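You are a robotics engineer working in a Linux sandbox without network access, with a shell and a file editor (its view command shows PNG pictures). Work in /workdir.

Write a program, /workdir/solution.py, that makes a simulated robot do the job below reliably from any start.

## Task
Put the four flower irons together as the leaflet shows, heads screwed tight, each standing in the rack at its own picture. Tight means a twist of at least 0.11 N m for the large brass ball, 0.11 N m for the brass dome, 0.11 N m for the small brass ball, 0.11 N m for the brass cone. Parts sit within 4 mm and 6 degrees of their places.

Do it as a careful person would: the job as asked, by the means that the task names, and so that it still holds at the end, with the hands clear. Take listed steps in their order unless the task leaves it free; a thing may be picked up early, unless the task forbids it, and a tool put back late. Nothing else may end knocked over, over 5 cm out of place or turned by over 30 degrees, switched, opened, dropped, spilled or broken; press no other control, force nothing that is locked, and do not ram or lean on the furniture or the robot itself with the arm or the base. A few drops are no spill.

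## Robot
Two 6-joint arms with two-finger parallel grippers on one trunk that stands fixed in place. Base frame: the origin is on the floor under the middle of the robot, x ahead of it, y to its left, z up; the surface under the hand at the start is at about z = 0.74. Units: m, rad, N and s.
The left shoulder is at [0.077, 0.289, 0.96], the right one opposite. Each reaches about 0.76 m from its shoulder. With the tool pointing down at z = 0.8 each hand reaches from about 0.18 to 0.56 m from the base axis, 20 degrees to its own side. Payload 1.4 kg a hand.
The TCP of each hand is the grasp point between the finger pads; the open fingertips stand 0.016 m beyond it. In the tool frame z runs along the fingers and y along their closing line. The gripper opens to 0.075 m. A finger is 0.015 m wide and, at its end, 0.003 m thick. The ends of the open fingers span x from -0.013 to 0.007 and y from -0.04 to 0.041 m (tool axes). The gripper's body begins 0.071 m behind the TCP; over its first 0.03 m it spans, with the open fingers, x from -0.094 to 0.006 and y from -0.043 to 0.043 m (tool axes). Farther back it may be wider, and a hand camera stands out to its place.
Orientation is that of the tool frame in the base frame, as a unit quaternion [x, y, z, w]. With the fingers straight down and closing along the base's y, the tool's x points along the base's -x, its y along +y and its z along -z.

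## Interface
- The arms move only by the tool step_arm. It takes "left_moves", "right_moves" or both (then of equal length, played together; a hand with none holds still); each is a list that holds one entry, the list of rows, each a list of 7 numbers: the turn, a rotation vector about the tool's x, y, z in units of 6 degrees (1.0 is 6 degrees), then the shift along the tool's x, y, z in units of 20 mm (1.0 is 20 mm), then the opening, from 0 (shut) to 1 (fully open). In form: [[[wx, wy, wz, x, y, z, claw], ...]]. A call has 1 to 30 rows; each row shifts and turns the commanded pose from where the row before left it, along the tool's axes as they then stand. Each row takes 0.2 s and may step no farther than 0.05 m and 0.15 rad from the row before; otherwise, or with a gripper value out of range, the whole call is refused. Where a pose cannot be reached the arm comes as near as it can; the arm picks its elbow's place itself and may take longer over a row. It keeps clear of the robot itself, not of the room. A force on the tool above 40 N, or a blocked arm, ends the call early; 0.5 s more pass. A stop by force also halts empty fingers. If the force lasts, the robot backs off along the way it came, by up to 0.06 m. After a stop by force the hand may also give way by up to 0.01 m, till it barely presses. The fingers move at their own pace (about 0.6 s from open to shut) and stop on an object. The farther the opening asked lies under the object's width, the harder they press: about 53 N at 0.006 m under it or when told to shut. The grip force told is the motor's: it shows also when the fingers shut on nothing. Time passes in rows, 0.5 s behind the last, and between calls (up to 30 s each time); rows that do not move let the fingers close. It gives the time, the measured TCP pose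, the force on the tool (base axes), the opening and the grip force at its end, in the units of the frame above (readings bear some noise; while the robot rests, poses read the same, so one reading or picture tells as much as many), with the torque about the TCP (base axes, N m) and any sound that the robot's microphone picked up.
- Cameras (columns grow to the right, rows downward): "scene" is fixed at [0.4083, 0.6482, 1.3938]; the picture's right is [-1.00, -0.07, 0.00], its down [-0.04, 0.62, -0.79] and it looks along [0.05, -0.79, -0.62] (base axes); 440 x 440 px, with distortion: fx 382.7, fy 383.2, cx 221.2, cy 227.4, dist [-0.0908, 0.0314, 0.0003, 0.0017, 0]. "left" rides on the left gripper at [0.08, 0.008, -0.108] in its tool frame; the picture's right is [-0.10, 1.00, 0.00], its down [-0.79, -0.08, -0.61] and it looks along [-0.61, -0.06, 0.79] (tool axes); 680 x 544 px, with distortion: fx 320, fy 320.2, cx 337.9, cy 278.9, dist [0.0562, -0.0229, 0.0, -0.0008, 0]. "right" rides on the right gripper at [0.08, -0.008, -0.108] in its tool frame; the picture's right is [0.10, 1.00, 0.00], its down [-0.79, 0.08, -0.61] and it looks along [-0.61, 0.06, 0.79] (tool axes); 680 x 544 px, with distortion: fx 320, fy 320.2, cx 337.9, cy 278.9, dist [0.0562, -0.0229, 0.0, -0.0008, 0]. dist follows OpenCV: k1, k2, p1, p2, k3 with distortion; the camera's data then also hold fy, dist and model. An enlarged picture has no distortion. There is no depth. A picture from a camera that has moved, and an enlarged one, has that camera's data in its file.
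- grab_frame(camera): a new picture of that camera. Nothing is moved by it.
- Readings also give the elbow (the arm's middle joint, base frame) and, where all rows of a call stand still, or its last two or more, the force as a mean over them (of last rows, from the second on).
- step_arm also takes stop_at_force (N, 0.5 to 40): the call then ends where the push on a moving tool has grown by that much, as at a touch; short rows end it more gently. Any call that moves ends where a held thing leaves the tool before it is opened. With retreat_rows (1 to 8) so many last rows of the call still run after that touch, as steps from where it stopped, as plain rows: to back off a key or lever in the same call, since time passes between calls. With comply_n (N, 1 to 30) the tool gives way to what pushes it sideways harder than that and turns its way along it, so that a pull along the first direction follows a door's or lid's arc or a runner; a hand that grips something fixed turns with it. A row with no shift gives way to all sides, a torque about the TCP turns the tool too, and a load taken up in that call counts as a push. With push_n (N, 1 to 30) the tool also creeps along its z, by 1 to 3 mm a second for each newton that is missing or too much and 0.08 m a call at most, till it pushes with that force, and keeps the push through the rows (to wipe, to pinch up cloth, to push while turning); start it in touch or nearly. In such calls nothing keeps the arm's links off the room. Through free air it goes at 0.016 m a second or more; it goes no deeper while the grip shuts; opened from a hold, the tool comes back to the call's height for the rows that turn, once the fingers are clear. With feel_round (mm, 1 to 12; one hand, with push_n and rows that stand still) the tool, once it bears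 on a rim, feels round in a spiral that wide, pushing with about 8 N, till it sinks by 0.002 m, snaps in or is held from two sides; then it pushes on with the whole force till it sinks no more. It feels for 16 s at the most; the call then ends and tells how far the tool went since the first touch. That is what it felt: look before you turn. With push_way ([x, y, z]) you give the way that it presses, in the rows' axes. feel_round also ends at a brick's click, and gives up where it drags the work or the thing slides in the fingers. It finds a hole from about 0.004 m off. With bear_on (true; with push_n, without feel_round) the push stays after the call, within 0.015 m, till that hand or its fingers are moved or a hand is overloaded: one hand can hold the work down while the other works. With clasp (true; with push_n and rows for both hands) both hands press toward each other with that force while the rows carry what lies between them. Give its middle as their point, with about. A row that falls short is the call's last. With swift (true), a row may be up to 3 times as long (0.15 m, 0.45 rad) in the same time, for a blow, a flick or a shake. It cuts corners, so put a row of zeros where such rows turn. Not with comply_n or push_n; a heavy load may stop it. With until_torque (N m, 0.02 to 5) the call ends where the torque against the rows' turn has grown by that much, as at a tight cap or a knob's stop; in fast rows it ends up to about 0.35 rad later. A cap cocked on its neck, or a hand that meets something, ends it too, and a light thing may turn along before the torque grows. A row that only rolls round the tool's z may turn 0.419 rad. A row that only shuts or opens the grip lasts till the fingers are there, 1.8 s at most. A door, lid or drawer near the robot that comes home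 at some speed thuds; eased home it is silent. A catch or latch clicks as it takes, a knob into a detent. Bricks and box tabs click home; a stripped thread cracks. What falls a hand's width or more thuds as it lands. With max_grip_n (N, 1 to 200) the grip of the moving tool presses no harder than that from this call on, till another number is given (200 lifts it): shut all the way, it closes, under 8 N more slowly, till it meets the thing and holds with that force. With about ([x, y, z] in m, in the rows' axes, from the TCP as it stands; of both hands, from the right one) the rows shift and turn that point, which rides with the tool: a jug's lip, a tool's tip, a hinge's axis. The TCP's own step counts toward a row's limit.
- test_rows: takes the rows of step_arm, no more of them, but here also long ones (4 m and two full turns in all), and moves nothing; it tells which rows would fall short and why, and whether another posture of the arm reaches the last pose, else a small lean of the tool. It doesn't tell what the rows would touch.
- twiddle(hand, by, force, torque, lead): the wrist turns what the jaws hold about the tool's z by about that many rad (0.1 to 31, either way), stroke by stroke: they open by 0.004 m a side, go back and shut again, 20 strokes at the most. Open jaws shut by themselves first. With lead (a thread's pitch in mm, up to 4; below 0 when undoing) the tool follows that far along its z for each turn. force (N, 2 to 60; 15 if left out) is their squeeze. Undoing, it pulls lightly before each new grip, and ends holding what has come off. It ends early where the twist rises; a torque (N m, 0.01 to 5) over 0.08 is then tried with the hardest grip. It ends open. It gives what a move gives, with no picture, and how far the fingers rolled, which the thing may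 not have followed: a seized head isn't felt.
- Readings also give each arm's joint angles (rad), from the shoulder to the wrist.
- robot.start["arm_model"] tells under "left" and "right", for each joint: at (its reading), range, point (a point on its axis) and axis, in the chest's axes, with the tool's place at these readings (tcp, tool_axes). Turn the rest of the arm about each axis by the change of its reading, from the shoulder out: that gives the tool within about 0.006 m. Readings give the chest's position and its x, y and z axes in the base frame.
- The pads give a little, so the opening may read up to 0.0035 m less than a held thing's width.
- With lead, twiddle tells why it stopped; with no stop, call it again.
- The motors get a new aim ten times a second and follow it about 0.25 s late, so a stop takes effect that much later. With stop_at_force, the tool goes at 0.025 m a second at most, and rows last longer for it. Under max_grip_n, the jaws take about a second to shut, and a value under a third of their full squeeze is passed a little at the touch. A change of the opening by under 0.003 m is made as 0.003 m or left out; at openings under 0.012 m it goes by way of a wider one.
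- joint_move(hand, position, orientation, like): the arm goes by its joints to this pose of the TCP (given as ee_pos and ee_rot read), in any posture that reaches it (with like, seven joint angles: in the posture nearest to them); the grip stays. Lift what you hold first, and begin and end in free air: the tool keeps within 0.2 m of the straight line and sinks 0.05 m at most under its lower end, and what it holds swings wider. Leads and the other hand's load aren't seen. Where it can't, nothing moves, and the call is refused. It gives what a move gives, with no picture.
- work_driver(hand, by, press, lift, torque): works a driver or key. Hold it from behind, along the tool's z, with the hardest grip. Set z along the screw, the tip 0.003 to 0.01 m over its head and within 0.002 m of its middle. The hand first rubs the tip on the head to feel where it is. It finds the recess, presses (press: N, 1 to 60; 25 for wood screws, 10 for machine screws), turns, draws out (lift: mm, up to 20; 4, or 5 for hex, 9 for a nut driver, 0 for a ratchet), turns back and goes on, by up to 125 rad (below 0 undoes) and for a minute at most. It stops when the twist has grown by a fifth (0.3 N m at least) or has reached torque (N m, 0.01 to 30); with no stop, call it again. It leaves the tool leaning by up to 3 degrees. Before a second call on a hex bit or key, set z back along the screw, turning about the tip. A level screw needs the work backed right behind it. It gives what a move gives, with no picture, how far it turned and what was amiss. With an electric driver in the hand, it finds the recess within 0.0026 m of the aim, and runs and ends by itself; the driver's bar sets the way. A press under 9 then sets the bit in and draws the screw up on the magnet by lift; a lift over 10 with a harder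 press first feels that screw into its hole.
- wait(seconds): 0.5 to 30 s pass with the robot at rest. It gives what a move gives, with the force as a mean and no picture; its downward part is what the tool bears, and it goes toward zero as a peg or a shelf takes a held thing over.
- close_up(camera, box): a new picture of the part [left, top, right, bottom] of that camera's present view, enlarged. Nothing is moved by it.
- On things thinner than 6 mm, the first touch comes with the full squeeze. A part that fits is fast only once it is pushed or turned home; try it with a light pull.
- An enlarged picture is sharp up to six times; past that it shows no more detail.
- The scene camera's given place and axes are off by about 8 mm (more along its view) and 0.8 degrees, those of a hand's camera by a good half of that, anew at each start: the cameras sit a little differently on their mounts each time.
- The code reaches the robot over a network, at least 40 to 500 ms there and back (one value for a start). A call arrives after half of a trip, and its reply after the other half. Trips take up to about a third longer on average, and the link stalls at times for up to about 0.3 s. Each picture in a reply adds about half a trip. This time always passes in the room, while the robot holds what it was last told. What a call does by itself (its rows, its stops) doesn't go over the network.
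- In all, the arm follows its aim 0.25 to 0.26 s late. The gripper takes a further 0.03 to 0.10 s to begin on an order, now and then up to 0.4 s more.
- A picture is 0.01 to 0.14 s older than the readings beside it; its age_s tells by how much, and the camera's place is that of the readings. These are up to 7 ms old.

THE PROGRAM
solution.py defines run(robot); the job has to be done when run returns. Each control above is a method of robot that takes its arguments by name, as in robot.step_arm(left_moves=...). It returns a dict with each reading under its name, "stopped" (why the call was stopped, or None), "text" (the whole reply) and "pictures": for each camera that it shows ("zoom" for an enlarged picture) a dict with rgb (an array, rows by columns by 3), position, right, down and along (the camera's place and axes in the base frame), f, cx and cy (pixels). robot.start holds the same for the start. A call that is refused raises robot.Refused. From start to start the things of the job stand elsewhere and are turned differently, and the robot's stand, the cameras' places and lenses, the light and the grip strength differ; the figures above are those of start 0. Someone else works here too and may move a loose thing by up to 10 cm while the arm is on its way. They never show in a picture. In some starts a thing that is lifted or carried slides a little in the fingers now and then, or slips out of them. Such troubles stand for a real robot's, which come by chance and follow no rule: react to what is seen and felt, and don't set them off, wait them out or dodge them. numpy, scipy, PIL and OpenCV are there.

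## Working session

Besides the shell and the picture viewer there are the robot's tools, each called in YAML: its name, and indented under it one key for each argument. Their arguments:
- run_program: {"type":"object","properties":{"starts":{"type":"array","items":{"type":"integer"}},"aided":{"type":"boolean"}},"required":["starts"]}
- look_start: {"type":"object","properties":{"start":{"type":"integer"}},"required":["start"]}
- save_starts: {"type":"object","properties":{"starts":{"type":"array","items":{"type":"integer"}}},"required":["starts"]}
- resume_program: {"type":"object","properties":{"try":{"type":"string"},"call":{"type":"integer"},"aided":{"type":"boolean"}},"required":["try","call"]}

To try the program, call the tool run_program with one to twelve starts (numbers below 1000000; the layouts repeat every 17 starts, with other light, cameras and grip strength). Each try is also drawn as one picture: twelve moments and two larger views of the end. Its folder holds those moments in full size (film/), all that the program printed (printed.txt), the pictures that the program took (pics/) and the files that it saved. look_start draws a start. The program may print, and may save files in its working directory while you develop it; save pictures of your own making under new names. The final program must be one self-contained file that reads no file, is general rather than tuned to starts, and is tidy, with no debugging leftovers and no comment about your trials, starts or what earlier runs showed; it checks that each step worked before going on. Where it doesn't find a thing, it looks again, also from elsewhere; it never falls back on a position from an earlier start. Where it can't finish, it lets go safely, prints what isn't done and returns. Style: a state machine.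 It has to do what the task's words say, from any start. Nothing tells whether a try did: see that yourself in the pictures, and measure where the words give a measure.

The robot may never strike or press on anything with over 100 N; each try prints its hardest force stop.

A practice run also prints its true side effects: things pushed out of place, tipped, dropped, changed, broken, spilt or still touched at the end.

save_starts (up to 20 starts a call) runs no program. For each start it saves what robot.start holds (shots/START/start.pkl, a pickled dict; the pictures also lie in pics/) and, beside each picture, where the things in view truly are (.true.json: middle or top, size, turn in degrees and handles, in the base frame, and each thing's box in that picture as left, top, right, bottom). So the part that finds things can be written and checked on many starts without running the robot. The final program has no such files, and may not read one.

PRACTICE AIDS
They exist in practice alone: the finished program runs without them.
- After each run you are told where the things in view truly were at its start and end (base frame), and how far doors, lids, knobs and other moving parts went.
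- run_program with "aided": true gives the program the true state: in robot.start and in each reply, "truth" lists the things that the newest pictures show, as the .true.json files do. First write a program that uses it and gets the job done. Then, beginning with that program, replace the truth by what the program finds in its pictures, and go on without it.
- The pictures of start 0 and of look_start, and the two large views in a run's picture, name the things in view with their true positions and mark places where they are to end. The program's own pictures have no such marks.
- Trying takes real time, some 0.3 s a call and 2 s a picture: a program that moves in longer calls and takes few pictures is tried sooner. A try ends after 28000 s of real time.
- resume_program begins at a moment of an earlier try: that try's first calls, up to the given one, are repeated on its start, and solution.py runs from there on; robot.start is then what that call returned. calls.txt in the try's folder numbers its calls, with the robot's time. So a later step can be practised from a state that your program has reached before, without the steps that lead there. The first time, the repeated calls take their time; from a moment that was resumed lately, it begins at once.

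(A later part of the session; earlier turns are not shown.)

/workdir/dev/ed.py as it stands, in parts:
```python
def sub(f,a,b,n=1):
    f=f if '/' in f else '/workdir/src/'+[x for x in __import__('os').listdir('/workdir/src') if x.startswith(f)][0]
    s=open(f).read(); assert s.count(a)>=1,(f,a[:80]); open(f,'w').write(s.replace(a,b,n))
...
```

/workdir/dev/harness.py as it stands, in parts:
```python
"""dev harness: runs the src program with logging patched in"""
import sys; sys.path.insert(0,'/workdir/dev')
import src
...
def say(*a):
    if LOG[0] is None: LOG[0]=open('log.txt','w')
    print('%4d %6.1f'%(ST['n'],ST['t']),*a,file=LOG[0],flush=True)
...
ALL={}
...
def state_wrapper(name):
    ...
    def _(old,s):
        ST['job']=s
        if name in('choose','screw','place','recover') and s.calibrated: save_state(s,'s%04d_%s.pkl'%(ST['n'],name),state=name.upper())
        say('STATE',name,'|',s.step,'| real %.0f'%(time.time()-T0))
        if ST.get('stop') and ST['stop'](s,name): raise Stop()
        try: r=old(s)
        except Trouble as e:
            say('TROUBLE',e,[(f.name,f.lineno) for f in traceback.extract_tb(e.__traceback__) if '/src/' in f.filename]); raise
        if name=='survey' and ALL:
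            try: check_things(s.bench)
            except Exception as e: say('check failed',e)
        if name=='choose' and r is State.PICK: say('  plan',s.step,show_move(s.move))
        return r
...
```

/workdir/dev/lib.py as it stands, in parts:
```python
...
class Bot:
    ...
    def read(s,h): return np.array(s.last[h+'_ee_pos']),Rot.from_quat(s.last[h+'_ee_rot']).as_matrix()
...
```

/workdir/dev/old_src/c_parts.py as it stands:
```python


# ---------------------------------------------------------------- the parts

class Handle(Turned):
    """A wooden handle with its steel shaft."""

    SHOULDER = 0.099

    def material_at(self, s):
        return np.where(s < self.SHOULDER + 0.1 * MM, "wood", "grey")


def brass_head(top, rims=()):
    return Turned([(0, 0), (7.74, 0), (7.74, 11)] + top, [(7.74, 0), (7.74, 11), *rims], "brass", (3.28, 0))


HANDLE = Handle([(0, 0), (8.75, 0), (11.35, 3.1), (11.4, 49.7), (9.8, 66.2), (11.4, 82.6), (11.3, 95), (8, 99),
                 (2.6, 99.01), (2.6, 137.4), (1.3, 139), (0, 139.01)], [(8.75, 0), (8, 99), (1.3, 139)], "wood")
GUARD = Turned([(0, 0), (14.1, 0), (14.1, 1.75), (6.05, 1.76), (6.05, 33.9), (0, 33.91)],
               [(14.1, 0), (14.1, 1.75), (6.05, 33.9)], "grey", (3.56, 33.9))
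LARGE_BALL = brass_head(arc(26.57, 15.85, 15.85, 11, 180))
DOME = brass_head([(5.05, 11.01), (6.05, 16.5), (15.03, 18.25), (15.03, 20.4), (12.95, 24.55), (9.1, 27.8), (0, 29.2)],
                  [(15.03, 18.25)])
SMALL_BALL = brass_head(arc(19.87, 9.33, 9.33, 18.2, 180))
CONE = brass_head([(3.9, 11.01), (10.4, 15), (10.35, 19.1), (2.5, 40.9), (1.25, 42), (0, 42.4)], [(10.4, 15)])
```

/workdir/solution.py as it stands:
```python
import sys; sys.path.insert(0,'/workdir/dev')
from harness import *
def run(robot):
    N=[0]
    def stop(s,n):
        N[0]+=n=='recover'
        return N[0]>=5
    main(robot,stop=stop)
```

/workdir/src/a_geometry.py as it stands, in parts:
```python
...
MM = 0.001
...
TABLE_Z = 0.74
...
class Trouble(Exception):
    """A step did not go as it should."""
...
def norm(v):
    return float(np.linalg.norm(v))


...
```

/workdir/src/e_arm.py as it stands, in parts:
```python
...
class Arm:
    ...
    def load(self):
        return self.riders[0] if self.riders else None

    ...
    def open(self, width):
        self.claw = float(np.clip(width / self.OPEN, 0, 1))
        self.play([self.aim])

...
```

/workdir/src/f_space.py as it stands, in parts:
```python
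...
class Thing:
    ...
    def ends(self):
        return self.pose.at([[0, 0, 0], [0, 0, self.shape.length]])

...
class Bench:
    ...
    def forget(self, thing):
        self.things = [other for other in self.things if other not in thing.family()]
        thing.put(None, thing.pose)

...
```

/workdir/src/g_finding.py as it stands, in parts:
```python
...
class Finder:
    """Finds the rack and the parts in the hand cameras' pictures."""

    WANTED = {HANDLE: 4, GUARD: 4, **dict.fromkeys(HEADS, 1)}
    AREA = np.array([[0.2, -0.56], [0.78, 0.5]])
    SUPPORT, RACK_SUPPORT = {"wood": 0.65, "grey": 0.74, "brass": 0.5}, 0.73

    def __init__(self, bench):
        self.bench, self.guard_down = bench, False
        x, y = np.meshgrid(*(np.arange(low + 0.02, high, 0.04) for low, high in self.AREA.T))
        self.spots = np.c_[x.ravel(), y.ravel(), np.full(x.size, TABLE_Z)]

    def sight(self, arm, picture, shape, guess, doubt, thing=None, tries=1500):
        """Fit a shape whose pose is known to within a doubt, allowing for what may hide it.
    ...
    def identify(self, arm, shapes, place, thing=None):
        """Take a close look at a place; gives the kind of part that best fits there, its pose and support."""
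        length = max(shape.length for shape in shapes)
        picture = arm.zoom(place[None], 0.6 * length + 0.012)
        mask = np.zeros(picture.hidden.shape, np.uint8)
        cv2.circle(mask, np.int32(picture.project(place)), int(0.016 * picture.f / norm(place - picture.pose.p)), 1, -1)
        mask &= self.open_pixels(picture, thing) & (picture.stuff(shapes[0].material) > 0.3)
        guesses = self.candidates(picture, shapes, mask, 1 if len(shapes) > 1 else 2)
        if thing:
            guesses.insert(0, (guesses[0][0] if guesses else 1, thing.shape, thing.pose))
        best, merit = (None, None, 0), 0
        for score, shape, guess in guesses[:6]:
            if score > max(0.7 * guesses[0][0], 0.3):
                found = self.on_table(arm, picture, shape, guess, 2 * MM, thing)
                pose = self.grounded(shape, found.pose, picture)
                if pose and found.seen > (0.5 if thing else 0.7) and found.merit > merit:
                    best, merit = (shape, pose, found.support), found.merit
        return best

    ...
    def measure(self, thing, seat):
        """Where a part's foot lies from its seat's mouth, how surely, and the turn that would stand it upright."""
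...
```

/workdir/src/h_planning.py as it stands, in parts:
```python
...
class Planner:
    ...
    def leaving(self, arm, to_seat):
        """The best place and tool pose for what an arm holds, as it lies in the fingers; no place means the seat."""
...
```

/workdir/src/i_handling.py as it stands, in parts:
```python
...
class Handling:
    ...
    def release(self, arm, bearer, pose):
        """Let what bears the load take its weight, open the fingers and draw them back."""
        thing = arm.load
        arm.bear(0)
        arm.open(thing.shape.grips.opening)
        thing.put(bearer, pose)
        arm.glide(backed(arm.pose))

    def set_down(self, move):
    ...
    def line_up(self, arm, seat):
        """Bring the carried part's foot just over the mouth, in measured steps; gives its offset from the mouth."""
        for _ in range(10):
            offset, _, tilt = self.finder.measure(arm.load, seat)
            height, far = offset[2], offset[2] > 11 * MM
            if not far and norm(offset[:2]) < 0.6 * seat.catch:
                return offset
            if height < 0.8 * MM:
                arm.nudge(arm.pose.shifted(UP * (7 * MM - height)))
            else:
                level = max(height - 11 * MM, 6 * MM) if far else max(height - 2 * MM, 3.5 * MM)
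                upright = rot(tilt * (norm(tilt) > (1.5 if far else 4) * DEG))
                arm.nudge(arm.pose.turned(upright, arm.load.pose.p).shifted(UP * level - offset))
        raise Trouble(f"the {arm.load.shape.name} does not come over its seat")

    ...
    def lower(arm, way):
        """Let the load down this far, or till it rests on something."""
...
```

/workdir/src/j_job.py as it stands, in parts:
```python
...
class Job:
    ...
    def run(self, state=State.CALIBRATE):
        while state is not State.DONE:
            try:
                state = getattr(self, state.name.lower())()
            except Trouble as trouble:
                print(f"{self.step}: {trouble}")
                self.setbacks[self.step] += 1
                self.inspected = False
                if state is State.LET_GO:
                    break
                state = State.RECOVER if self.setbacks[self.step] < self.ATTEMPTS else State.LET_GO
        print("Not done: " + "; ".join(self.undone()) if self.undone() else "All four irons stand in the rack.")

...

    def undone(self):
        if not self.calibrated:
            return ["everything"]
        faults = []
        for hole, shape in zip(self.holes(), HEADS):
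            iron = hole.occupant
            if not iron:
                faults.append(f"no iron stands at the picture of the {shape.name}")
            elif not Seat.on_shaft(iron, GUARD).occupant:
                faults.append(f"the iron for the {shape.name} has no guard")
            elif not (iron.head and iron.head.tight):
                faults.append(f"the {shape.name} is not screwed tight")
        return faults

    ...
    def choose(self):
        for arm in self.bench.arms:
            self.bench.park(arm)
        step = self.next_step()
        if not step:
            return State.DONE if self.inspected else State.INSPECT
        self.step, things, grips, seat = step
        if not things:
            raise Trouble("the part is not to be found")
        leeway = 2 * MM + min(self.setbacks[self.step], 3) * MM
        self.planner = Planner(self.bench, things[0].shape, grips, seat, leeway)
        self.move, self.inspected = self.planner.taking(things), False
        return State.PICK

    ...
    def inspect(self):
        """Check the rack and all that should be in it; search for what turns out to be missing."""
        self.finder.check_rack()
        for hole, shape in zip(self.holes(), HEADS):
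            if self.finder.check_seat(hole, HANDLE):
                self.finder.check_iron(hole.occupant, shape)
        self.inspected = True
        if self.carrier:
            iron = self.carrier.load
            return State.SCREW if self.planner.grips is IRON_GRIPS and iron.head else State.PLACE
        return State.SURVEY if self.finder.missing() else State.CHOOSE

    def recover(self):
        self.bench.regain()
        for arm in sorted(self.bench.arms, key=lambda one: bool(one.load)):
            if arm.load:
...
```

```bash
cd /workdir; cat src/h_planning.py; cat src/e_arm.py
```

```text
# ---------------------------------------------------------------- planning grips

class Seat:
    """Where a part belongs: a point of a thing and its depth under the mouth.

    The mouth catches the part from some way aside, and holds it once it is some way inside.
    """

    def __init__(self, bearer, point, depth=0.0, catch=2.1 * MM, inside=3.5 * MM):
        self.bearer, self.point, self.depth = bearer, np.array(point, float), depth
        self.mouth, self.catch, self.inside = self.point + UP * depth, catch, inside

    @staticmethod
    def in_rack(rack, hole):
        return Seat(rack, [Rack.HOLES_X[hole], 0, Rack.FLOOR], Rack.TOP - Rack.FLOOR, 3 * MM, 5.5 * MM)

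    @staticmethod
    def on_shaft(handle, shape):
        height = Handle.SHOULDER if shape is GUARD else Handle.THREAD_START
        return Seat(handle, UP * height, HANDLE.length - height)

    @property
    def pose(self):
        return self.bearer.pose @ Pose(p=self.point)

    @property
    def occupant(self):
        return next((thing for thing in self.bearer.riders if norm(thing.offset.p - self.point) < 0.01), None)


class Move:
    """A tool pose at which an arm takes a thing or, with a place for it, lets go of it."""

    def __init__(self, cost, arm, thing, tool, place=None):
        self.cost, self.arm, self.thing, self.tool, self.place = cost, arm, thing, tool, place


def backed(tool, far=0.035):
    """Where the hand comes from to take a part, and goes when it has let go."""
    return tool.shifted(far * unit(0.4 * UP - tool.axis))


class Planner:
    """Chooses arms and grips that bring a kind of part to a seat, with stops on the table if need be."""

    HOVER, STOP, DIRECT = 0.022, 6, 10

    def __init__(self, bench, shape, grips, seat, leeway):
        self.bench, self.shape, self.grips, self.seat, self.leeway = bench, shape, grips, seat, leeway

    def spaces(self, without):
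        return [Space(self.bench, arm, [*without, *self.bench.arms]) for arm in self.bench.arms]

    def rate(self, space, tools, depth=0.0):
        """The cost of each tool pose (ways by turns), from which the hand must lift the part or back away."""
        cost = np.full(tools.p.shape[:-1], np.inf)
        way, turn = np.nonzero(np.abs(tools.R[..., 2, 1]) < 0.35)
        tools, shut, wide = tools[way, turn], self.grips.width, self.grips.opening
        poses = stack([tools, tools, backed(tools), tools.shifted(UP * (depth + self.HOVER))])
        q, room = space.arm.errors.solve(poses)
        keep, gap = np.flatnonzero(room.min(0) > 0.05), np.ones(len(way))
        for readings, width in zip(q, (wide, shut, wide, shut)):
            gap[keep] = np.minimum(gap[keep], space.clearance(readings[keep], width, far=0.015))
            keep = keep[gap[keep] > -self.leeway]
        cost[way[keep], turn[keep]] = (0.12 / room.min(0)[keep] + 2.5 * np.exp(-gap[keep] / (4 * MM))
                                       + q[0, keep, 4:] ** 2 @ [0.8, 0.15] + 3 * np.abs(tools.R[keep, 2, 1]))
        return cost

    def seating(self, space, tools):
        """The cost of tool poses at the seat, where a head must not hide its own neck from the hand's camera."""
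        steep = -unit(self.seat.pose.p + UP * self.shape.length / 2 - (tools @ space.arm.lens).p)[..., 2]
        return self.rate(space, tools, self.seat.depth) + 200 * np.maximum(steep - 0.78, 0) * (self.shape in HEADS)

    def stops(self, without):
        """Poses on bare parts of the table in which the part could be left for a new grip."""
        table, others = self.bench.table, [thing for thing in self.bench.things if thing not in without]
        free = (self.bench.heights() == 0) & ~table.under(others, 0.01)
        room, inside = (cv2.distanceTransform(np.uint8(mask), cv2.DIST_L2, 3) * Table.CELL
                        for mask in (free, table.proven))
        merit = (room > 0.025) * (inside > 0.02) * (np.minimum(room, 0.06) + 0.03 - 0.03 * table.cells[..., 0])
        for _ in range(8):
            place = table.cells[np.unravel_index(merit.argmax(), merit.shape)]
            if merit.max() <= 0:
                return
            merit[np.linalg.norm(table.cells - place, axis=2) < 0.08] = 0
            for tilt in self.shape.rests[:3]:
                for bearing in np.arange(0, 360, 45 if tilt else 360) * DEG:
                    pose = self.shape.resting(place, tilt, bearing)
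                    if room[table.index(pose.at(self.shape.skin))].min() > 0.007:
                        yield pose

    def places(self, spaces, stops):
        """For the seat and these stops: the costs by arm and way to grip, and the cost from there to the seat."""
        costs = np.array([[rate(space, pose @ self.grips.tools).min(1) for space in spaces]
                          for pose, rate in [(self.seat.pose, self.seating), *((stop, self.rate) for stop in stops)]])
        steps = np.array([(costs + cost + self.grips.cost).min((1, 2)) for cost in costs]) + self.STOP
        return costs, dijkstra(steps, indices=0)

    def take(self, thing, near, direct):
        spaces, tools = self.spaces([thing]), thing.pose @ self.grips.tools
        here = np.array([self.rate(space, tools, self.seat.depth if thing.bearer else 0) for space in spaces])
        if near:
            turn = np.arccos(np.clip((np.einsum("wtij,ij->wt", tools.R, near.pose.R) - 1) / 2, -1, 1))
            here += np.minimum(6 * turn + 60 * np.linalg.norm(backed(tools).p - near.pose.p, axis=2), 3)
            here[1 - self.bench.arms.index(near)] += 3
        costs, onward = self.places(spaces, [] if direct or np.isinf(here).all() else self.stops(thing.family()))
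        total = here + ((costs + onward[:, None, None]).min(0) + self.grips.cost)[..., None]
        side, way, turn = np.unravel_index(total.argmin(), total.shape)
        return Move(total.min(), self.bench.arms[side], thing, tools[way, turn])

    def taking(self, things, near=None):
        """The best way to take one of these things toward the seat; a hand that is near is preferred as it stands."""
        moves = [self.take(thing, near, True) for thing in things]
        if min(move.cost for move in moves) > self.DIRECT + 2 * bool(near):
            moves += [self.take(thing, near, False) for thing in things if not thing.bearer]
        return min(moves, key=lambda move: move.cost)

    def leaving(self, arm, to_seat):
        """The best place and tool pose for what an arm holds, as it lies in the fingers; no place means the seat."""
        thing = arm.load
        spaces = self.spaces(thing.family())
        space, turns = spaces[self.bench.arms.index(arm)], np.arange(0, 360, 5) * DEG
        held = Pose(spin(2, turns[None]), np.zeros((1, len(turns), 3))) @ thing.offset.inv()
        cost = self.seating(space, self.seat.pose @ held)[0]
        move = Move(cost.min() if to_seat else np.inf, arm, thing, (self.seat.pose @ held)[0, cost.argmin()])
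        if move.cost > self.DIRECT + self.STOP:
            stops = list(self.stops(thing.family()))
            for pose, rest in zip(stops, np.minimum(self.places(spaces, stops)[1][1:], 100)):
                cost = self.rate(space, pose @ held)[0] + rest
                if cost.min() < move.cost:
                    move = Move(cost.min(), arm, thing, (pose @ held)[0, cost.argmin()], pose)
        return move


# ---------------------------------------------------------------- the arms

class Link:
    """The robot's calls, and its newest readings."""

    def __init__(self, robot):
        self.robot, self.readings, self.halted = robot, dict(robot.start), False

    def call(self, name, **arguments):
        try:
            reply = getattr(self.robot, name)(**arguments)
        except self.robot.Refused as refusal:
            raise Trouble(f"{name} was refused: {refusal}") from None
        self.readings.update(reply)
        return reply


class Arm:
    """One arm: moves its tool to true poses, works its fingers and takes its pictures."""

    OPEN, LINK_BALLS = 0.075, 8
    BAND = np.array([2.0, 5.5, 3.0, 3.0, 3.0, 3.5]) * 1e-3
    STIFFNESS = np.array([80, 80, 80, 10, 10, 10])
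    FINGER = MM * np.array([(x, r, z, r) for z, r, xs in (
        (14, 2, (5, 0, -4)), (8, 2.5, (5, -3, -11)), (0, 3, (4, -7, -18)), (-10, 4, (3, -12, -27)),
        (-22, 5.5, (2, -18, -38)), (-36, 8, (-1, -26, -52)), (-52, 12, (-5, -30, -55, -82))) for x in xs])
    BODY = MM * np.array([(x, y, -73.5, 14) for x in (-82, -57, -31, -6) for y in (-32, -11, 11, 32)]
                         + [(-44, 0, z, 31) for z in (-110, -135, -160, -185)]
                         + [(86, 0, -118, 20), (50, 0, -130, 12), (15, 0, -135, 12)])

    def __init__(self, link, name):
        self.link, self.name, self.side = link, name, 1 if name == "left" else -1
        self.chain = Chain(link.readings["arm_model"][name], np.array(link.readings["chest position"]))
        self.errors = Errors(self.chain)
        self.q, self.swing = self.chain.angles(self.reading("joint angles")), 0.0
        self.aim, self.slack, self.claw = self.q, np.zeros(6), 1.0
        self.riders, self.weight = [], 0.0
        self.update()
        self.find_fingers(link.readings["pictures"][name])

    def reading(self, what):
        return self.link.readings[f"{self.name}_{what}"]

    def update(self):
        q = self.chain.angles(self.reading("joint angles"))
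        told = self.chain.pose(q).p
        q = q + np.linalg.pinv(self.chain.twists(q, told)[:3]) @ (self.reading("ee_pos") - told)
        self.swing = float(np.clip(self.swing + (q[0] - self.q[0]) / (0.1 * DEG), -1, 1))
        self.q = q

    @property
    def pose(self):
        return self.errors.pose(self.q, self.swing)

    @property
    def width(self):
        return self.reading("grip_width")

    @property
    def load(self):
        return self.riders[0] if self.riders else None

    def holds(self, width):
        return -4 * MM < self.width - width < 2.5 * MM

    def bulk(self, q, width):
        """Centres and radii of balls that fill the arm at these readings, those of the long links last."""
        finger = self.FINGER + [0, width / 2, 0, 0]
        hand = np.r_[finger, finger * [1, -1, 1, 1], self.BODY]
        _, points, axes = self.chain.frames(q)
        shoulder, elbow, wrist, centre = (points[..., k, :] for k in (1, 2, 3, 4))
        links = [centre - 0.062 * axes[..., 4, :], centre, wrist]
        links += [elbow + share * (wrist - elbow) for share in (0.8, 0.6, 0.4, 0.2, 0)]
        links += [elbow + share * (shoulder - elbow) for share in (0.25, 0.5)]
        centres = np.concatenate([self.errors.pose(q).each(hand[:, :3]), np.stack(links, -2)], -2)
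        return centres, np.r_[hand[:, 3], 0.033, 0.033, np.full(self.LINK_BALLS, 0.042)]

    def droop(self, q):
        """How far the load's weight pulls the soft joints from their command."""
        tool, points, axes = self.chain.frames(q)
        return self.weight * np.cross(axes, tool.p[..., None, :] - points)[..., 2] / self.STIFFNESS

    def play(self, path, **options):
        """Take the command along a path of joint readings, and let the arm come to rest."""
        path = np.r_[[self.aim], path, path[-1:]]
        poses = self.chain.pose(path)
        steps = poses[:-1].inv() @ poses[1:]
        rows = np.c_[rotvec(steps.R) / (6 * DEG), steps.p / 0.02, np.full(len(path) - 1, self.claw)]
        for first in range(0, len(rows), 30):
            reply = self.link.call("step_arm", **{f"{self.name}_moves": [rows[first:first + 30].tolist()]}, **options)
            self.update()
            if reply["stopped"] or "out of reach" in reply["text"]:
                self.link.halted = True
                raise Trouble(reply["stopped"] or f"the {self.name} hand fell short")
        for change in np.diff(path, axis=0):
            self.slack = np.clip(self.slack + change, -self.BAND, self.BAND)
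        self.aim = path[-1]

    def regain(self):
        """A halt changes the commands of both arms: give this one a known command again, where it is."""
        self.update()
        self.aim, self.slack = self.q + self.droop(self.q), np.zeros(6)
        tool = self.chain.pose(self.aim)
        with suppress(Trouble):
            self.link.call("joint_move", hand=self.name, position=tool.p.tolist(), like=self.reading("joint angles"),
                           orientation=Rotation.from_matrix(tool.R).as_quat().tolist())
        self.update()

    def paced(self, path, pace, turn):
        """A dense path thinned to rows of at most this shift and turn, eased at both ends."""
        poses = self.chain.pose(path)
        steps = poses[:-1].inv() @ poses[1:]
        cost = np.maximum(np.linalg.norm(steps.p, axis=1) / pace, np.linalg.norm(rotvec(steps.R), axis=1) / turn)
        run = np.r_[0, np.cumsum(np.maximum(cost, np.abs(np.diff(path, axis=0)).max(1) / 0.2) + 1e-9)]
        count = int(np.ceil(run[-1]))
        lengths = np.r_[0.3, 0.7, np.ones(count - 2), 0.7, 0.3] if count > 2 else np.ones(count)
        marks = np.cumsum(lengths) / lengths.sum() * run[-1]
        return np.array([np.interp(marks, run, column) for column in path.T]).T

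    def sweep(self, corners):
        """Move the joints in straight lines through these readings; more gently with a load."""
        corners = np.r_[[self.aim], corners + self.droop(corners)]
        pace, turn = (0.025, 0.10) if self.load else (0.04, 0.135)
        self.play(np.concatenate([self.paced(np.linspace(a, b, 40), pace, turn) for a, b in zip(corners, corners[1:])]))

    def readings_for(self, poses):
        path, room = self.errors.solve(stack(poses))
        if room[1:].min() < min(room[0], 0.005):
            raise Trouble(f"the {self.name} hand cannot reach there")
        return path

    def follow(self, poses, pace=0.02, turn=0.13):
        """Move the tool through true poses, the command leading by the joints' friction."""
        path, slack, commands = self.readings_for(poses), self.slack, [self.aim]
        for change, q in zip(np.diff(path, axis=0), path[1:]):
            slack = np.clip(slack + 2 * change, -self.BAND, self.BAND)
            commands.append(q + slack + self.droop(q))
        self.play(self.paced(np.array(commands), pace, turn))

    def glide(self, goal, pace=0.008):
        """Move the tool in a straight line to a true pose."""
        start = self.pose
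        self.follow([start.towards(goal, share) for share in np.linspace(0, 1, 12)], pace, 0.08)

    def nudge(self, goal, pace=0.004):
        """Move the command by as much as the tool is from a near goal, taking up the joints' slack."""
        start, shares = self.pose, np.linspace(0, 1, 8)
        path = self.readings_for([start.towards(goal, share) for share in shares])
        change = path[-1] - path[0]
        take_up = np.clip(np.abs(change) / 1.5e-3, 0, 1) ** 2 * (self.BAND * np.sign(change) - self.slack)
        path = path + self.droop(path)
        commands = self.aim + path - path[0] + 0.7 * np.outer(np.minimum(2 * shares, 1), take_up)
        self.play(self.paced(commands, pace, 0.04))

    def settle(self, goal, within=1.2 * MM, tries=4):
        """Correct the tool till it is read at the goal; tells how far off it still is."""
        for _ in range(tries):
            miss = goal.minus(self.pose)
            if norm(miss[:3]) < within and norm(miss[3:]) < 1.2 * DEG:
                break
            self.nudge(goal)
        return norm(goal.p - self.pose.p)

    def bear(self, weight):
        """Take up a weight from what it rests on, or hand it over."""
        before = self.droop(self.q)
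        self.weight, slack = weight, self.slack
        self.play(self.paced(np.linspace(self.aim, self.aim + self.droop(self.q) - before, 4), 0.006, 0.04))
        self.slack = slack

    def open(self, width):
        self.claw = float(np.clip(width / self.OPEN, 0, 1))
        self.play([self.aim])

    def shut(self, force):
        self.claw = 0.0
        self.play([self.aim], max_grip_n=force)

    def develop(self, data):
        """A picture, placed by the newest readings and the calibration."""
        picture = Picture(data, self.tint)
        self.update()
        picture.hand, picture.joints, picture.swing, picture.tool = self.name, self.q, self.swing, self.pose
        picture.pose = picture.tool @ self.lens
        picture.hidden |= Fingers(self.width).shadow(picture, picture.tool)
        return picture

    def look(self):
        return self.develop(self.link.call("grab_frame", camera=self.name)["pictures"][self.name])

    def zoom(self, points, margin):
        """An enlarged picture that holds these points with a margin (m) round them."""
        local = (self.pose @ self.lens).local(points)
        depth = np.maximum(local[:, 2:], 0.03)
        uv = np.clip(local[:, :2] / depth * self.focal + self.centre, 0, self.size)
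        half = np.ptp(uv, axis=0) / 2 + margin * self.focal / depth.min()
        least = max(1 / 6, 0.2 * MM * self.focal / depth.min())
        half = np.clip((half / self.centre).max(), least, 0.95) * self.size / 2
        middle = np.clip((uv.min(0) + uv.max(0)) / 2, half, self.size - half)
        box = np.rint(np.r_[middle - half, middle + half]).tolist()
        return self.develop(self.link.call("close_up", camera=self.name, box=box)["pictures"]["zoom"])

    def sees(self, cameras, points):
        """Which points each of these camera poses has in the part of its picture that is free of the fingers."""
        local = cameras.inv().each(points)
        uv = local[..., :2] / np.maximum(local[..., 2:], 1e-3) * self.focal + self.centre
        return np.all((uv > [0.08, 0.05] * self.size) & (uv < [0.92, 0.40] * self.size), -1)

    def find_fingers(self, data):
        """Learn the picture's tint, and where the camera sits, from the open fingers."""
        colours = log_colours(np.ascontiguousarray(data["rgb"]), 1)
        rows, cols = colours.shape[:2]
        body = colours[int(0.82 * rows):int(0.95 * rows), int(0.3 * cols):int(0.7 * cols), 1:]
        self.tint = np.median(body, (0, 1)) + [0.13, 0.035]
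        picture = Picture(data, self.tint)
        picture.pose = self.chain.pose(self.q).inv() @ picture.told
        found = fit(Fingers(self.width), Pose(), spread(4 * MM, 0.4 * DEG), [picture], tries=3000)
        self.lens = found.pose.inv() @ picture.pose
        self.focal, self.centre, self.size = picture.f, picture.centre, picture.size
```

```bash
cd /workdir; cat src/f_space.py | sed -n 1,291p; cat src/c_parts.py; cat dev/ed.py
```

```text
# ---------------------------------------------------------------- the room that the arms have

class Thing:
    """A thing of the job: what bears it (the table, another thing or an arm) and how it lies there."""

    def __init__(self, shape, pose):
        self.shape, self.bearer, self.offset, self.riders = shape, None, pose, []
        self.turned, self.tight = 0.0, False

    @property
    def pose(self):
        return self.bearer.pose @ self.offset if self.bearer else self.offset

    @property
    def ends(self):
        return self.pose.at([[0, 0, 0], [0, 0, self.shape.length]])

    @property
    def middle(self):
        return self.pose.at(self.shape.middle)

    @property
    def head(self):
        return next((thing for thing in self.riders if thing.shape in HEADS), None)

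    def put(self, bearer, pose):
        if self.bearer:
            self.bearer.riders.remove(self)
        if bearer:
            bearer.riders.append(self)
        self.bearer, self.offset = bearer, bearer.pose.inv() @ pose if bearer else pose

    def family(self):
        return [self] + [thing for rider in self.riders for thing in rider.family()]


class Balls:
    """An arm as balls, for what it hides and what it is in the way of."""

    TURN = np.arange(40) * np.pi * (3 - 5 ** 0.5)
    SPHERE = np.c_[np.sqrt(1 - np.linspace(-1, 1, 40) ** 2)[:, None] * np.c_[np.cos(TURN), np.sin(TURN)],
                   np.linspace(-1, 1, 40)]

    def __init__(self, arm):
        self.centres, self.radii = arm.bulk(arm.q, arm.width)

    @property
    def skin(self):
        return (self.centres[:, None] + self.radii[:, None, None] * self.SPHERE).reshape(-1, 3)

    def covers(self, points, eye):
        way, offset = unit(points - eye), self.centres - eye
        depth = way @ offset.T
        before = (depth > 0) & (depth < np.linalg.norm(points - eye, axis=1)[:, None])
        return (before & ((offset ** 2).sum(1) - depth ** 2 < (self.radii + 2.5 * MM) ** 2)).any(1)


class Table:
    """Where the table has been seen bare. The rest counts as boards or, behind the rack, as the leaning leaflet."""

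    CELL, BOARD, PEGS, SLOPE, TALLEST = 0.005, 0.008, 0.017, 1.5, 0.3

    def __init__(self):
        x, y = np.meshgrid(np.arange(0.15, 1.0, self.CELL), np.arange(-0.8, 0.8, self.CELL), indexing="ij")
        self.cells = np.dstack([x, y, TABLE_Z + 0 * x])
        self.bare, self.proven = np.zeros(x.shape, bool), np.zeros(x.shape, np.uint8)

    def index(self, points):
        place = np.rint((points[..., :2] - self.cells[0, 0, :2]) / self.CELL).astype(int)
        return tuple(np.moveaxis(np.clip(place, 0, np.array(self.bare.shape) - 1), -1, 0))

    def learn(self, picture):
        way = self.cells - picture.pose.p
        steep = (np.linalg.norm(way, axis=2) < 0.6) & (unit(way)[..., 2] < -0.55)
        self.bare |= steep & picture.shows(self.cells) & (sample(picture.bare(), picture.project(self.cells)) > 0.9)

    def under(self, things, margin):
        mask = np.zeros(self.bare.shape, np.uint8)
        for thing in things:
            mask[self.index(thing.pose.at(thing.shape.skin))] = 1
        return cv2.dilate(mask, disc(1 + 2 * round(margin / self.CELL))) > 0

    def prove(self, things):
        """The floor can look like the table; what lies between things that stand on the table is table."""
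        cv2.fillConvexPoly(self.proven, cv2.convexHull(cv2.findNonZero(self.proven | self.under(things, 0))), 1)

    @staticmethod
    def behind(rack, points):
        return rack.pose.local(points)[..., 1] * np.sign(rack.pose.R[0, 1]) > 0.06 if rack else points[..., 0] > 0.6

    def heights(self, rack, things):
        taken = cv2.morphologyEx(np.uint8(~self.bare), cv2.MORPH_OPEN, disc(4))
        tall = taken * (self.behind(rack, self.cells) & ~self.under(things, 0.02))
        tall = cv2.morphologyEx(tall, cv2.MORPH_CLOSE, disc(27))
        tall = cv2.morphologyEx(tall, cv2.MORPH_OPEN, disc(13)) > self.proven
        rows = np.arange(len(tall))[:, None]
        run = (rows - np.maximum.accumulate(np.where(tall, -1, rows))) * self.CELL
        boards = taken * np.where(self.under(things, 0.025), self.BOARD, self.PEGS)
        return np.maximum(boards, np.minimum(self.SLOPE * run, self.TALLEST))


class Space:
    """What an arm has to keep clear of: the table and what lies on it, the other arm and the robot's trunk."""

    FAR, TRUNK, SHOULDER = 0.05, np.array([0.18, 0.43, 0.89]), (0.08, 1.05)

    def __init__(self, bench, arm, without=()):
        self.arm, self.table, self.heights = arm, bench.table, bench.heights()
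        clutter = (bench.table.cells + UP * self.heights[..., None])[self.heights > 0]
        carried = arm.load.family() if arm.load else []
        skins = [thing.pose.at(thing.shape.skin) for thing in bench.things if thing not in [*without, *carried]]
        if bench.other(arm) not in without:
            skins.append(Balls(bench.other(arm)).skin)
        self.tree = cKDTree(np.concatenate([clutter, *skins]), 64, compact_nodes=False, balanced_tree=False)
        self.bases = np.array([one.chain.base for one in bench.arms])
        self.cargo = np.concatenate([np.zeros((0, 3))] + [
            arm.pose.local(thing.pose.at(thing.shape.surface(8 * MM))) for thing in carried])

    def gaps(self, centres, radii, far):
        """The least gap of each row of balls."""
        gaps = (centres[..., 2] - TABLE_Z - self.heights[self.table.index(centres)] - radii).min(1, initial=far)
        nearest = self.tree.query(centres[gaps > -0.01], distance_upper_bound=far + np.max(radii, initial=0))[0]
        gaps[gaps > -0.01] = np.minimum(gaps[gaps > -0.01], (nearest - radii[gaps > -0.01]).min(1, initial=far))
        return gaps

    def trunk_gaps(self, points):
        box = np.c_[points[..., 0].ravel(), np.abs(points[..., 1]).ravel(), points[..., 2].ravel()] - self.TRUNK
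        gaps = (np.linalg.norm(np.maximum(box, 0), axis=1) + np.minimum(box.max(1), 0)).reshape(points.shape[:-1])
        for base in self.bases:
            out = np.linalg.norm(points[..., :2] - base[:2], axis=-1) - self.SHOULDER[0]
            gaps = np.minimum(gaps, np.maximum(out, points[..., 2] - self.SHOULDER[1]))
        return gaps

    def clearance(self, q, width, loaded=False, far=FAR):
        """The least gap at each of these readings, less an allowance that grows away from the fingertips."""
        centres, radii = self.arm.bulk(q, width)
        tools, hand = self.arm.errors.pose(q), slice(0, -Arm.LINK_BALLS)
        radii = radii + np.clip(0.05 * (np.linalg.norm(centres - tools.p[:, None], axis=-1) - 0.025), 0, 0.008)
        gaps = np.minimum(self.gaps(centres, radii, far), (self.trunk_gaps(centres[:, hand]) - radii[:, hand]).min(1))
        if loaded:
            gaps = np.minimum(gaps, self.gaps(tools.each(self.cargo), np.full((len(q), len(self.cargo)), MM), far))
        return gaps


class Route:
    """Finds a clear way for an arm, in straight lines of its joints; a load stays low, and a stack upright."""

    MARGIN = 0.018
    REACH = np.array([0.4, 0.4, 0.35, 0.25, 0.15, 0.1])

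    def __init__(self, space, goal, postures):
        self.space, self.arm = space, space.arm
        ends = np.array([self.arm.q, goal])
        self.tools, self.end_gaps = self.arm.errors.pose(ends), self.gaps(ends)
        q, room = self.arm.errors.solve(stack([*self.detours(), *postures]))
        q = q[room > 0.06]
        self.nodes = np.r_[ends, q[self.fits(q)]]

    def gaps(self, q):
        return self.space.clearance(q, self.arm.width, loaded=True)

    def detours(self):
        start, goal = self.tools[0], self.tools[1]
        for tool in (start, goal):
            inward = unit(flat(self.arm.chain.base - tool.p))
            for way in (UP, -tool.axis, inward, unit(UP + inward), unit(inward - 0.5 * UP), unit(UP - tool.axis)):
                yield from (tool.shifted(way * far) for far in (0.04, 0.09, 0.15))
        for share in (0.25, 0.5, 0.75):
            for shift in (0 * UP, 0.04 * UP, 0.1 * UP, -0.08 * EX, 0.05 * UP - 0.08 * EX):
                yield start.towards(goal, share).shifted(shift)

    def fits(self, q):
        tools = self.arm.errors.pose(q)
        away = np.linalg.norm(tools.p[:, None] - self.tools.p, axis=2)
        good = self.gaps(q) > np.minimum((self.end_gaps - 2 * MM + 0.12 * away).min(1), self.MARGIN)
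        load = self.arm.load
        if load and load.riders:
            upright = min(np.cos(20 * DEG), (self.tools.R @ load.offset.axis)[:, 2].min() - 0.03)
            good &= (tools.R @ load.offset.axis)[:, 2] > upright
        return good

    def corners(self):
        """The readings to pass through, or None if there is no way."""
        lengths = np.linalg.norm((self.nodes[:, None] - self.nodes) * self.REACH, axis=2)
        costs = lengths + 0.03
        if self.arm.load:
            excess = np.maximum(self.arm.errors.pose(self.nodes).p[:, 2] - self.tools.p[:, 2].mean(), 0)
            costs += 2 * (excess[:, None] + excess)
        clear = set()
        for _ in range(400):
            before, way = dijkstra(costs, indices=0, return_predecessors=True)[1], [1]
            if before[1] < 0:
                return None
            while way[0]:
                way.insert(0, before[way[0]])
            for a, b in zip(way, way[1:]):
                steps = 3 + int(lengths[a, b] / 0.01)
                if (a, b) not in clear and not self.fits(np.linspace(self.nodes[a], self.nodes[b], steps)[1:-1]).all():
                    costs[a, b] = costs[b, a] = np.inf
                    break
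                clear.add((a, b))
            else:
                return self.nodes[way[1:]]
        return None


class Bench:
    """The arms and all that is known of the table; moves an arm about clear of it all."""

    def __init__(self, robot):
        self.link = Link(robot)
        self.arms = [Arm(self.link, name) for name in HANDS]
        self.calibration = Calibration({arm.name: arm.errors for arm in self.arms})
        self.table, self.rack, self.things = Table(), None, []
        self.random = np.random.default_rng(1)

    def other(self, arm):
        return self.arms[1 - self.arms.index(arm)]

    def regain(self):
        if self.link.halted:
            self.link.halted = False
            for arm in self.arms:
                arm.regain()

    def all_of(self, shape):
        return [thing for thing in self.things if thing.shape is shape]

    def heights(self):
        return self.table.heights(self.rack, [thing for thing in self.things if not thing.bearer])

    def forget(self, thing):
        self.things = [other for other in self.things if other not in thing.family()]
        thing.put(None, thing.pose)

    def postures(self, arm, count):
        """Random tool poses over the table that face more or less away from the shoulder."""
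        p = self.random.uniform([0.2, -0.46, 0.8], [0.68, 0.46, 1.15], (count, 3))
        azimuth = np.arctan2(*(p - arm.chain.base).T[1::-1]) + self.random.normal(0, 0.6, count)
        return Pose(hand_axes(azimuth, self.random.uniform(-35 * DEG, 85 * DEG, count),
                              self.random.normal(0, 0.6, count)), p)

    def travel(self, arm, tool):
        """Take the tool to a pose in free air."""
        corners = Route(Space(self, arm), arm.readings_for([arm.pose, tool])[1], self.postures(arm, 150)).corners()
        if corners is None:
            raise Trouble(f"the {arm.name} hand finds no clear way")
        arm.sweep(corners)

    def park(self, arm):
        home = Pose(hand_axes(10 * DEG * arm.side, 0), [0.29, 0.36 * arm.side, 0.99])
        if norm(arm.pose.p - home.p) > 0.03 and not arm.load:
            self.travel(arm, home)

    def go_look(self, arm, worth, points=(), despite=()):
        """Take a camera to the best view, by worth(cameras), that shows these points unhidden."""
        tools = self.postures(arm, 60000 if len(points) else 5000)
        for point in points:
            tools = tools[arm.sees(tools @ arm.lens, point[None])[:, 0]]
        q, room = arm.errors.solve(tools)
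        tools, q = tools[room > 0.12], q[room > 0.12]
        merit = worth(tools @ arm.lens) - 0.2 * np.linalg.norm((q - arm.q) * Route.REACH, axis=1)
        order, space = np.argsort(-merit)[:400], Space(self, arm)
        order = order[space.clearance(q[order], arm.width) > 0.04]
        for index in order:
            if len(points) and self.hidden(arm, (tools[index] @ arm.lens).p, points, despite):
                continue
            corners = Route(space, q[index], self.postures(arm, 100)).corners()
            if corners is not None:
                return arm.sweep(corners)
        raise Trouble(f"the {arm.name} camera finds no view")

    def hidden(self, arm, eye, points, despite):
        return any(shape.covers(pose.local(points), pose.local(eye)).any()
                   for shape, pose in self.screens(arm, eye, points.mean(0), despite))

    def in_view(self, arm, points, despite):
        """Whether an arm's camera has these points in a near view that is not too steep."""
        camera = arm.pose @ arm.lens
        way = points[0] - camera.p
        return (arm.sees(camera, points).all() and norm(way) < 0.36 and unit(way)[2] > -0.75
                and not self.hidden(arm, camera.p, points, despite))

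    def screens(self, arm, eye, point, despite):
        """The shapes, with their poses, that may hide things near a point from an arm's camera."""
        way = unit(point - eye)
        near = [thing for thing in self.things if thing not in despite
                and norm(np.cross(thing.middle - eye, way)) < 0.08 + max(thing.shape.radius, thing.shape.middle[2])]
        return [(thing.shape, thing.pose) for thing in near] + [(Balls(self.other(arm)), Pose())]


# ---------------------------------------------------------------- the parts

class Grips:
    """Ways to hold a round part: height on its axis and depth in the fingers (mm), slant (degrees), cost."""

    TURNS = np.arange(0, 360, 10) * DEG

    def __init__(self, force, width, ways):
        height, depth, slant, self.cost = np.array(ways, float).T
        axes = hand_axes(self.TURNS, slant[:, None] * DEG)
        self.force, self.width, self.opening = force, width * MM, (width + 14) * MM
        self.tools = Pose(axes, MM * (UP * height[:, None, None] - axes[..., 2] * depth[:, None, None]))


class Part(Turned):
    """A kind of part: its shape, its weight (N), the tilts at which it rests (degrees) and its grips."""

    def __init__(self, name, profile, rims, material, bore, weight, rests, grips):
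        super().__init__(name, profile, rims, material, bore)
        self.weight, self.rests, self.grips = weight, np.array(rests) * DEG, grips

    @cached_property
    def silhouettes(self):
        return Silhouettes(self)


class Handle(Part):
    """A wooden handle with its steel shaft, and the heights on it at which guard and head sit."""

    SHOULDER, THREAD_START, THREAD_END = 0.0993, 0.1375, 0.1335

    def material_at(self, s):
        return np.select([s < 0.072, s < self.SHOULDER + 0.1 * MM], ["wood", "any"], "grey")


class Head(Part):
    """A brass head, which is held by its widest band."""

    def __init__(self, name, top, rims, band, weight, rests):
        ways = [(band, depth, slant, cost + (slant < 0) + abs(abs(slant) - 50) / 100)
                for depth, cost in ((3, 0), (6, 0.3), (9, 0.9), (11, 2)) for slant in range(-160, 161, 10)]
        super().__init__(name, [(0, 0), (7.74, 0), (7.74, 11)] + top, [(7.74, 0), (7.74, 11), *rims], "brass",
                         (3.28, 0), weight, rests, Grips(30, 2 * max(top)[0], ways))
        self.band = band * MM


RACK = Rack()
HANDLE = Handle("handle",
                [(0, 0), (8.75, 0), (11.35, 3.1), (11.4, 49.7), (9.8, 66.2), (11.4, 82.6), (11.35, 93),
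                 (10.2, 99.3), (2.95, 99.31), (2.95, 137.6), (1.9, 139), (0, 139.01)],
                [(8.75, 0), (10.2, 99.3), (1.9, 139)], "wood", None, 0.4, [90],
                Grips(40, 22.6, [(height, 10.5, side * slant, cost) for slant in range(54, 127, 4)
                                 for side, height, cost in ((1, 60, 0), (-1, 60, 0), (1, 91, 2), (-1, 94, 2))]))
GUARD = Part("guard", [(0, 0), (14.1, 0), (14.1, 1.75), (6.05, 1.76), (6.05, 33.9), (0, 33.91)],
             [(14.1, 0), (14.1, 1.75), (6.05, 33.9)], "grey", (3.56, 33.9), 0.15, [0, 104],
             Grips(30, 12.1, [(25, depth, slant, cost + (slant < 0) + abs(abs(slant) - 45) / 100)
                              for depth, cost in ((4, 0), (10, 0.9)) for slant in range(-120, 121, 10)]))
HEADS = (Head("large brass ball", arc(26.57, 15.85, 15.85, 11, 180), [], 26.57, 1.55, [73, 0]),
         Head("brass dome", [(5.05, 11.01), (6.05, 16.5), (15.03, 18.25), (15.03, 20.4), (12.95, 24.55),
                             (9.1, 27.8), (0, 29.2)], [(15.03, 18.25)], 19.3, 0.72, [68, 0, 117, 161]),
         Head("small brass ball", arc(19.87, 9.33, 9.33, 18.2, 180), [], 19.87, 0.46, [85, 0]),
         Head("brass cone", [(3.9, 11.01), (10.4, 15), (10.35, 19.1), (2.5, 40.9), (1.25, 42), (0, 42.4)],
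              [(10.4, 15)], 17, 0.6, [110, 0, 85]))
IRON_GRIPS = Grips(25, 22.6, [(60, 12, 73, 0), (60, 12, 70, 0), (56, 12, 68, 0.3), (52, 12, 65, 0.8),
                              (50, 12, 62, 3)])
def sub(f,a,b,n=1):
    f=f if '/' in f else '/workdir/src/'+[x for x in __import__('os').listdir('/workdir/src') if x.startswith(f)][0]
    s=open(f).read(); assert s.count(a)>=1,(f,a[:80]); open(f,'w').write(s.replace(a,b,n))
def between(f,a,b,new):
    f=f if '/' in f else '/workdir/src/'+[x for x in __import__('os').listdir('/workdir/src') if x.startswith(f)][0]
    s=open(f).read(); i=s.index(a); j=s.index(b,i+len(a)) if b else len(s); open(f,'w').write(s[:i]+new+s[j:])
```

```bash
cd /workdir; grep -n "merit" -B12 -A12 src/b_vision.py | sed -n 1,140p
```

```text
403-        line = self.uv[:, None] + span[:, None] * self.normal[:, None]
404-        tangent = self.normal[:, None, ::-1] * [1, -1]
405-        signal = sum(sample(picture.signal, line + k * tangent) for k in (-1.5, 0, 1.5)) / 3
406-        change = (signal[:, 4:] - signal[:, :-4]) / 2
407-        strength = np.linalg.norm(change, axis=2)
408-        left, here, right = strength[:, :-2], strength[:, 1:-1], strength[:, 2:]
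409-        place = span[3:-3] + 0.25 * (left - right) / np.minimum(left - 2 * here + right, -1e-9)
410-        good = (here >= left) & (here > right) & (here > 0.7 * EDGE)
411-        good &= self.edge.contrast[:, None] * change[:, 1:-1, 0] >= 0
412-        for material in set(self.edge.material):
413-            pick = self.edge.material == material
414-            good[pick] &= picture.bounds(material, line[pick, 3:-3], self.normal[pick, None])
415:        merit = good * np.sqrt(here) * np.exp(-0.5 * (span[3:-3] / (0.6 * reach)) ** 2)
416:        best = merit.argmax(1)
417-        return np.clip(place[np.arange(count), best], -reach, reach), good.any(1)
418-
419-
420-class Fit:
421-    """Where a shape was found, how surely, and how much of its outline bears that out."""
422-
423-    def __init__(self, pose, information, covariance, support=0.0, seen=0.0, size=0.0):
424-        self.pose, self.information, self.covariance = pose, information, covariance
425:        self.support, self.seen, self.merit = support, seen, size * (support - 0.4)
426-
427-
428-def search(sights, covariance, tries=1500):
429-    """The twist, within the given uncertainty, that best lays the outlines on the edges."""
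430-    random = np.random.default_rng(0)
431-    values, vectors = np.linalg.eigh(covariance)
432-    root = vectors * np.sqrt(np.maximum(values, 0))
433-    flow = np.concatenate([sight.flow for sight in sights]) @ root
434-    gains, modes = np.linalg.eigh(np.einsum("nak,nal->kl", flow, flow) / len(flow))
435-    root, gains = root @ modes, np.sqrt(np.maximum(gains, 1e-12))
436-    total = sum(sight.edge.weight.sum() for sight in sights)
437-    blur = np.clip(gains.max() / 4, 1.5, 8)
438-    guesses = np.r_[np.zeros((1, 6)), 1.3 * random.normal(size=(tries, 6))]
439-    while True:
440:        merit = sum(sight.match(guesses @ root.T, blur) for sight in sights) / total
441:        merit -= 0.004 * (guesses ** 2).sum(1)
442:        best = guesses[np.argsort(-merit)[:24]]
443-        if blur <= 1.0:
444-            return root @ best[0]
445-        jitter = np.minimum(0.8 * blur / gains, 0.6) * random.normal(size=(600, 6))
446-        guesses = np.r_[best, np.tile(best, (25, 1)) + jitter * random.uniform(0.2, 1, (600, 1))]
447-        blur *= 0.75
448-
449-
450-def fit(shape, guess, covariance, pictures, in_front=(), tries=1500):
451-    """Fit a shape to pictures from a guess (its covariance about the shape's middle), which stays if none fits."""
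452-    centre = Pose(p=shape.middle)
453-    prior = pose = guess @ centre
454-    stiffness = np.linalg.inv(covariance + 1e-12 * np.eye(6))
```

```bash
cd /workdir; cp -r src dev/src_bak_036; cat > /tmp/e1.py <<'EOF'
import sys; sys.path.insert(0,'/workdir/dev')
from ed import *
sub('g','"brass": 0.5}','"brass": 0.72}')
sub('g','''                if pose and found.seen > (0.5 if thing else 0.7) and found.merit > merit:
                    best, merit = (shape, pose, found.support), found.merit
''','''                if pose and found.merit > merit:
                    best, merit = (shape, pose, found.support * (found.seen > (0.5 if thing else 0.7))), found.merit
''')
sub('g','''gives the kind of part that best fits there, its pose and support."""''','''gives the kind of part that best fits there, its pose and support.

        A part that is largely hidden gets no support, since it could be mistaken for another kind.
        """''')
sub('i','''        for _ in range(10):
            offset, _, tilt = self.finder.measure(arm.load, seat)
            height, far = offset[2], offset[2] > 11 * MM
            if not far and norm(offset[:2]) < 0.6 * seat.catch:
''','''        for share in np.linspace(0.5, 1, 12):
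            offset, _, tilt = self.finder.measure(arm.load, seat)
            height, far = offset[2], offset[2] > 11 * MM
            if not far and norm(offset[:2]) < share * seat.catch:
''')
sub('j','''        if not things:
            raise Trouble("the part is not to be found")
''','''        if not things:
            self.doubt_all()
            raise Trouble("the part is not to be found")
''')
sub('j','''    def undone(self):
''','''    def doubt_all(self):
        """A part that stays missing may have been taken for another: have all loose parts searched for anew."""
        for thing in [thing for thing in self.bench.things if not thing.bearer and thing is not self.bench.rack]:
            self.bench.forget(thing)
        self.lost_at = None

    def undone(self):
''')
sub('j','''        if self.carrier:
            self.handling.set_down(self.planner.leaving(self.carrier, False))
''','''        if self.carrier:
            arm, move = self.carrier, self.planner.leaving(self.carrier, False)
            if np.isfinite(move.cost):
                self.handling.set_down(move)
            else:
                self.handling.lower(arm, arm.load.ends[:, 2].min() - TABLE_Z)
                self.handling.release(arm, None, arm.load.pose)
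''')
sub('j','except Trouble as trouble:','except (Trouble, ValueError, cv2.error) as trouble:')
sub('/workdir/dev/harness.py','''        if name=='survey' and ALL:''','''        except Stop: raise
        except Exception: say('EXCEPTION',traceback.format_exc()); raise
        if name=='survey' and ALL:''')
EOF
python3 /tmp/e1.py; cat dev/src.py; sed -n 1,40p src/a_geometry.py
```

```text
import glob,sys,json,pickle
def text(upto='z'): return ''.join(open(f).read() for f in sorted(glob.glob('/workdir/src/*.py')) if f.split('/')[-1][0]<=upto)
for f in sorted(glob.glob('/workdir/src/*.py')): exec(compile(open(f).read(),f,'exec'),globals())
np.set_printoptions(precision=4,suppress=True,linewidth=200)
def loadpic(f,tint=(0.17,0.03)):
    d=json.load(open(f[:-3]+'json')); d['rgb']=cv2.imread(f)[...,::-1]; return Picture(d,tint)
def tint_of(f):
    c=log_colours(cv2.imread(f)[...,::-1],1)[440:520,200:480].reshape(-1,3); return np.median(c,0)[1:]+[0.13,0.035]
def overlay(pic,items,crop=None,scale=1,in_front=()):
    im=cv2.resize(np.ascontiguousarray(pic.rgb[...,::-1]),None,fx=scale,fy=scale,interpolation=cv2.INTER_CUBIC); U=[]
    for shape,pose in items:
        s=Sight(pic,shape,pose,pose.p,in_front,4)
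        if len(s.uv)==0: continue
        g,ok=s.offsets(3); U.append(s.uv)
        for u,o,gg in zip(s.uv,ok,g): cv2.circle(im,tuple(int(x) for x in ((u+0.5)*scale-0.5)*16),12,(0,255,0) if o and abs(gg)<1.5 else (0,0,255),-1,cv2.LINE_AA,4)
    if crop and U:
        U=np.vstack(U)*scale; a=np.maximum(U.min(0)-crop,0).astype(int); b=(U.max(0)+crop).astype(int); im=im[a[1]:b[1],a[0]:b[0]]
    return im
from mont import mont
"""Puts four flower irons together and stands each in the rack at its picture.

The hand cameras are calibrated on the rack and the table is searched for the parts. Handles go into the
rack and guards onto their shafts. Each head is set on its shaft, then one hand lifts the iron out and the
other screws the head tight, and the iron goes back. Job, at the end of the file, is the state machine.
"""

from collections import Counter
from contextlib import suppress
from enum import Enum, auto
from functools import cached_property

import cv2
import numpy as np
from scipy.sparse.csgraph import dijkstra
from scipy.spatial import cKDTree
from scipy.spatial.transform import Rotation

MM = 0.001
DEG = np.pi / 180
EX, EY, UP = np.eye(3)
TABLE_Z = 0.74
HANDS = ("left", "right")


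class Trouble(Exception):
    """A step did not go as it should."""


# ---------------------------------------------------------------- geometry

def unit(v):
    v = np.asarray(v, float)
    return v / np.maximum(np.linalg.norm(v, axis=-1, keepdims=True), 1e-12)


def norm(v):
    return float(np.linalg.norm(v))
```

```bash
cd /workdir; cp solution.py dev/sol_dev.py; cat > dev/build.py <<'EOF'
import glob
t=''.join(open(f).read() for f in sorted(glob.glob('/workdir/src/*.py')))
open('/workdir/solution.py','w').write(t)
compile(t,'solution.py','exec'); print(len(t.split('\n')),'lines; longest',max(map(len,t.split('\n'))))
EOF
python3 dev/build.py; python3 -c "import solution; print('ok')"; python3 -m pyflakes solution.py 2>&1 | head; nproc; free -g | head -2; df -h /workdir | tail -1; du -sh runs
```

```text
2508 lines; longest 120
ok
python3.13: No module named pyflakes
2
               total        used        free      shared  buff/cache   available
Mem:               3           0           3           0           0           3
/dev/vda        252G  7.4G   74G  10% /
5.9G	runs
```

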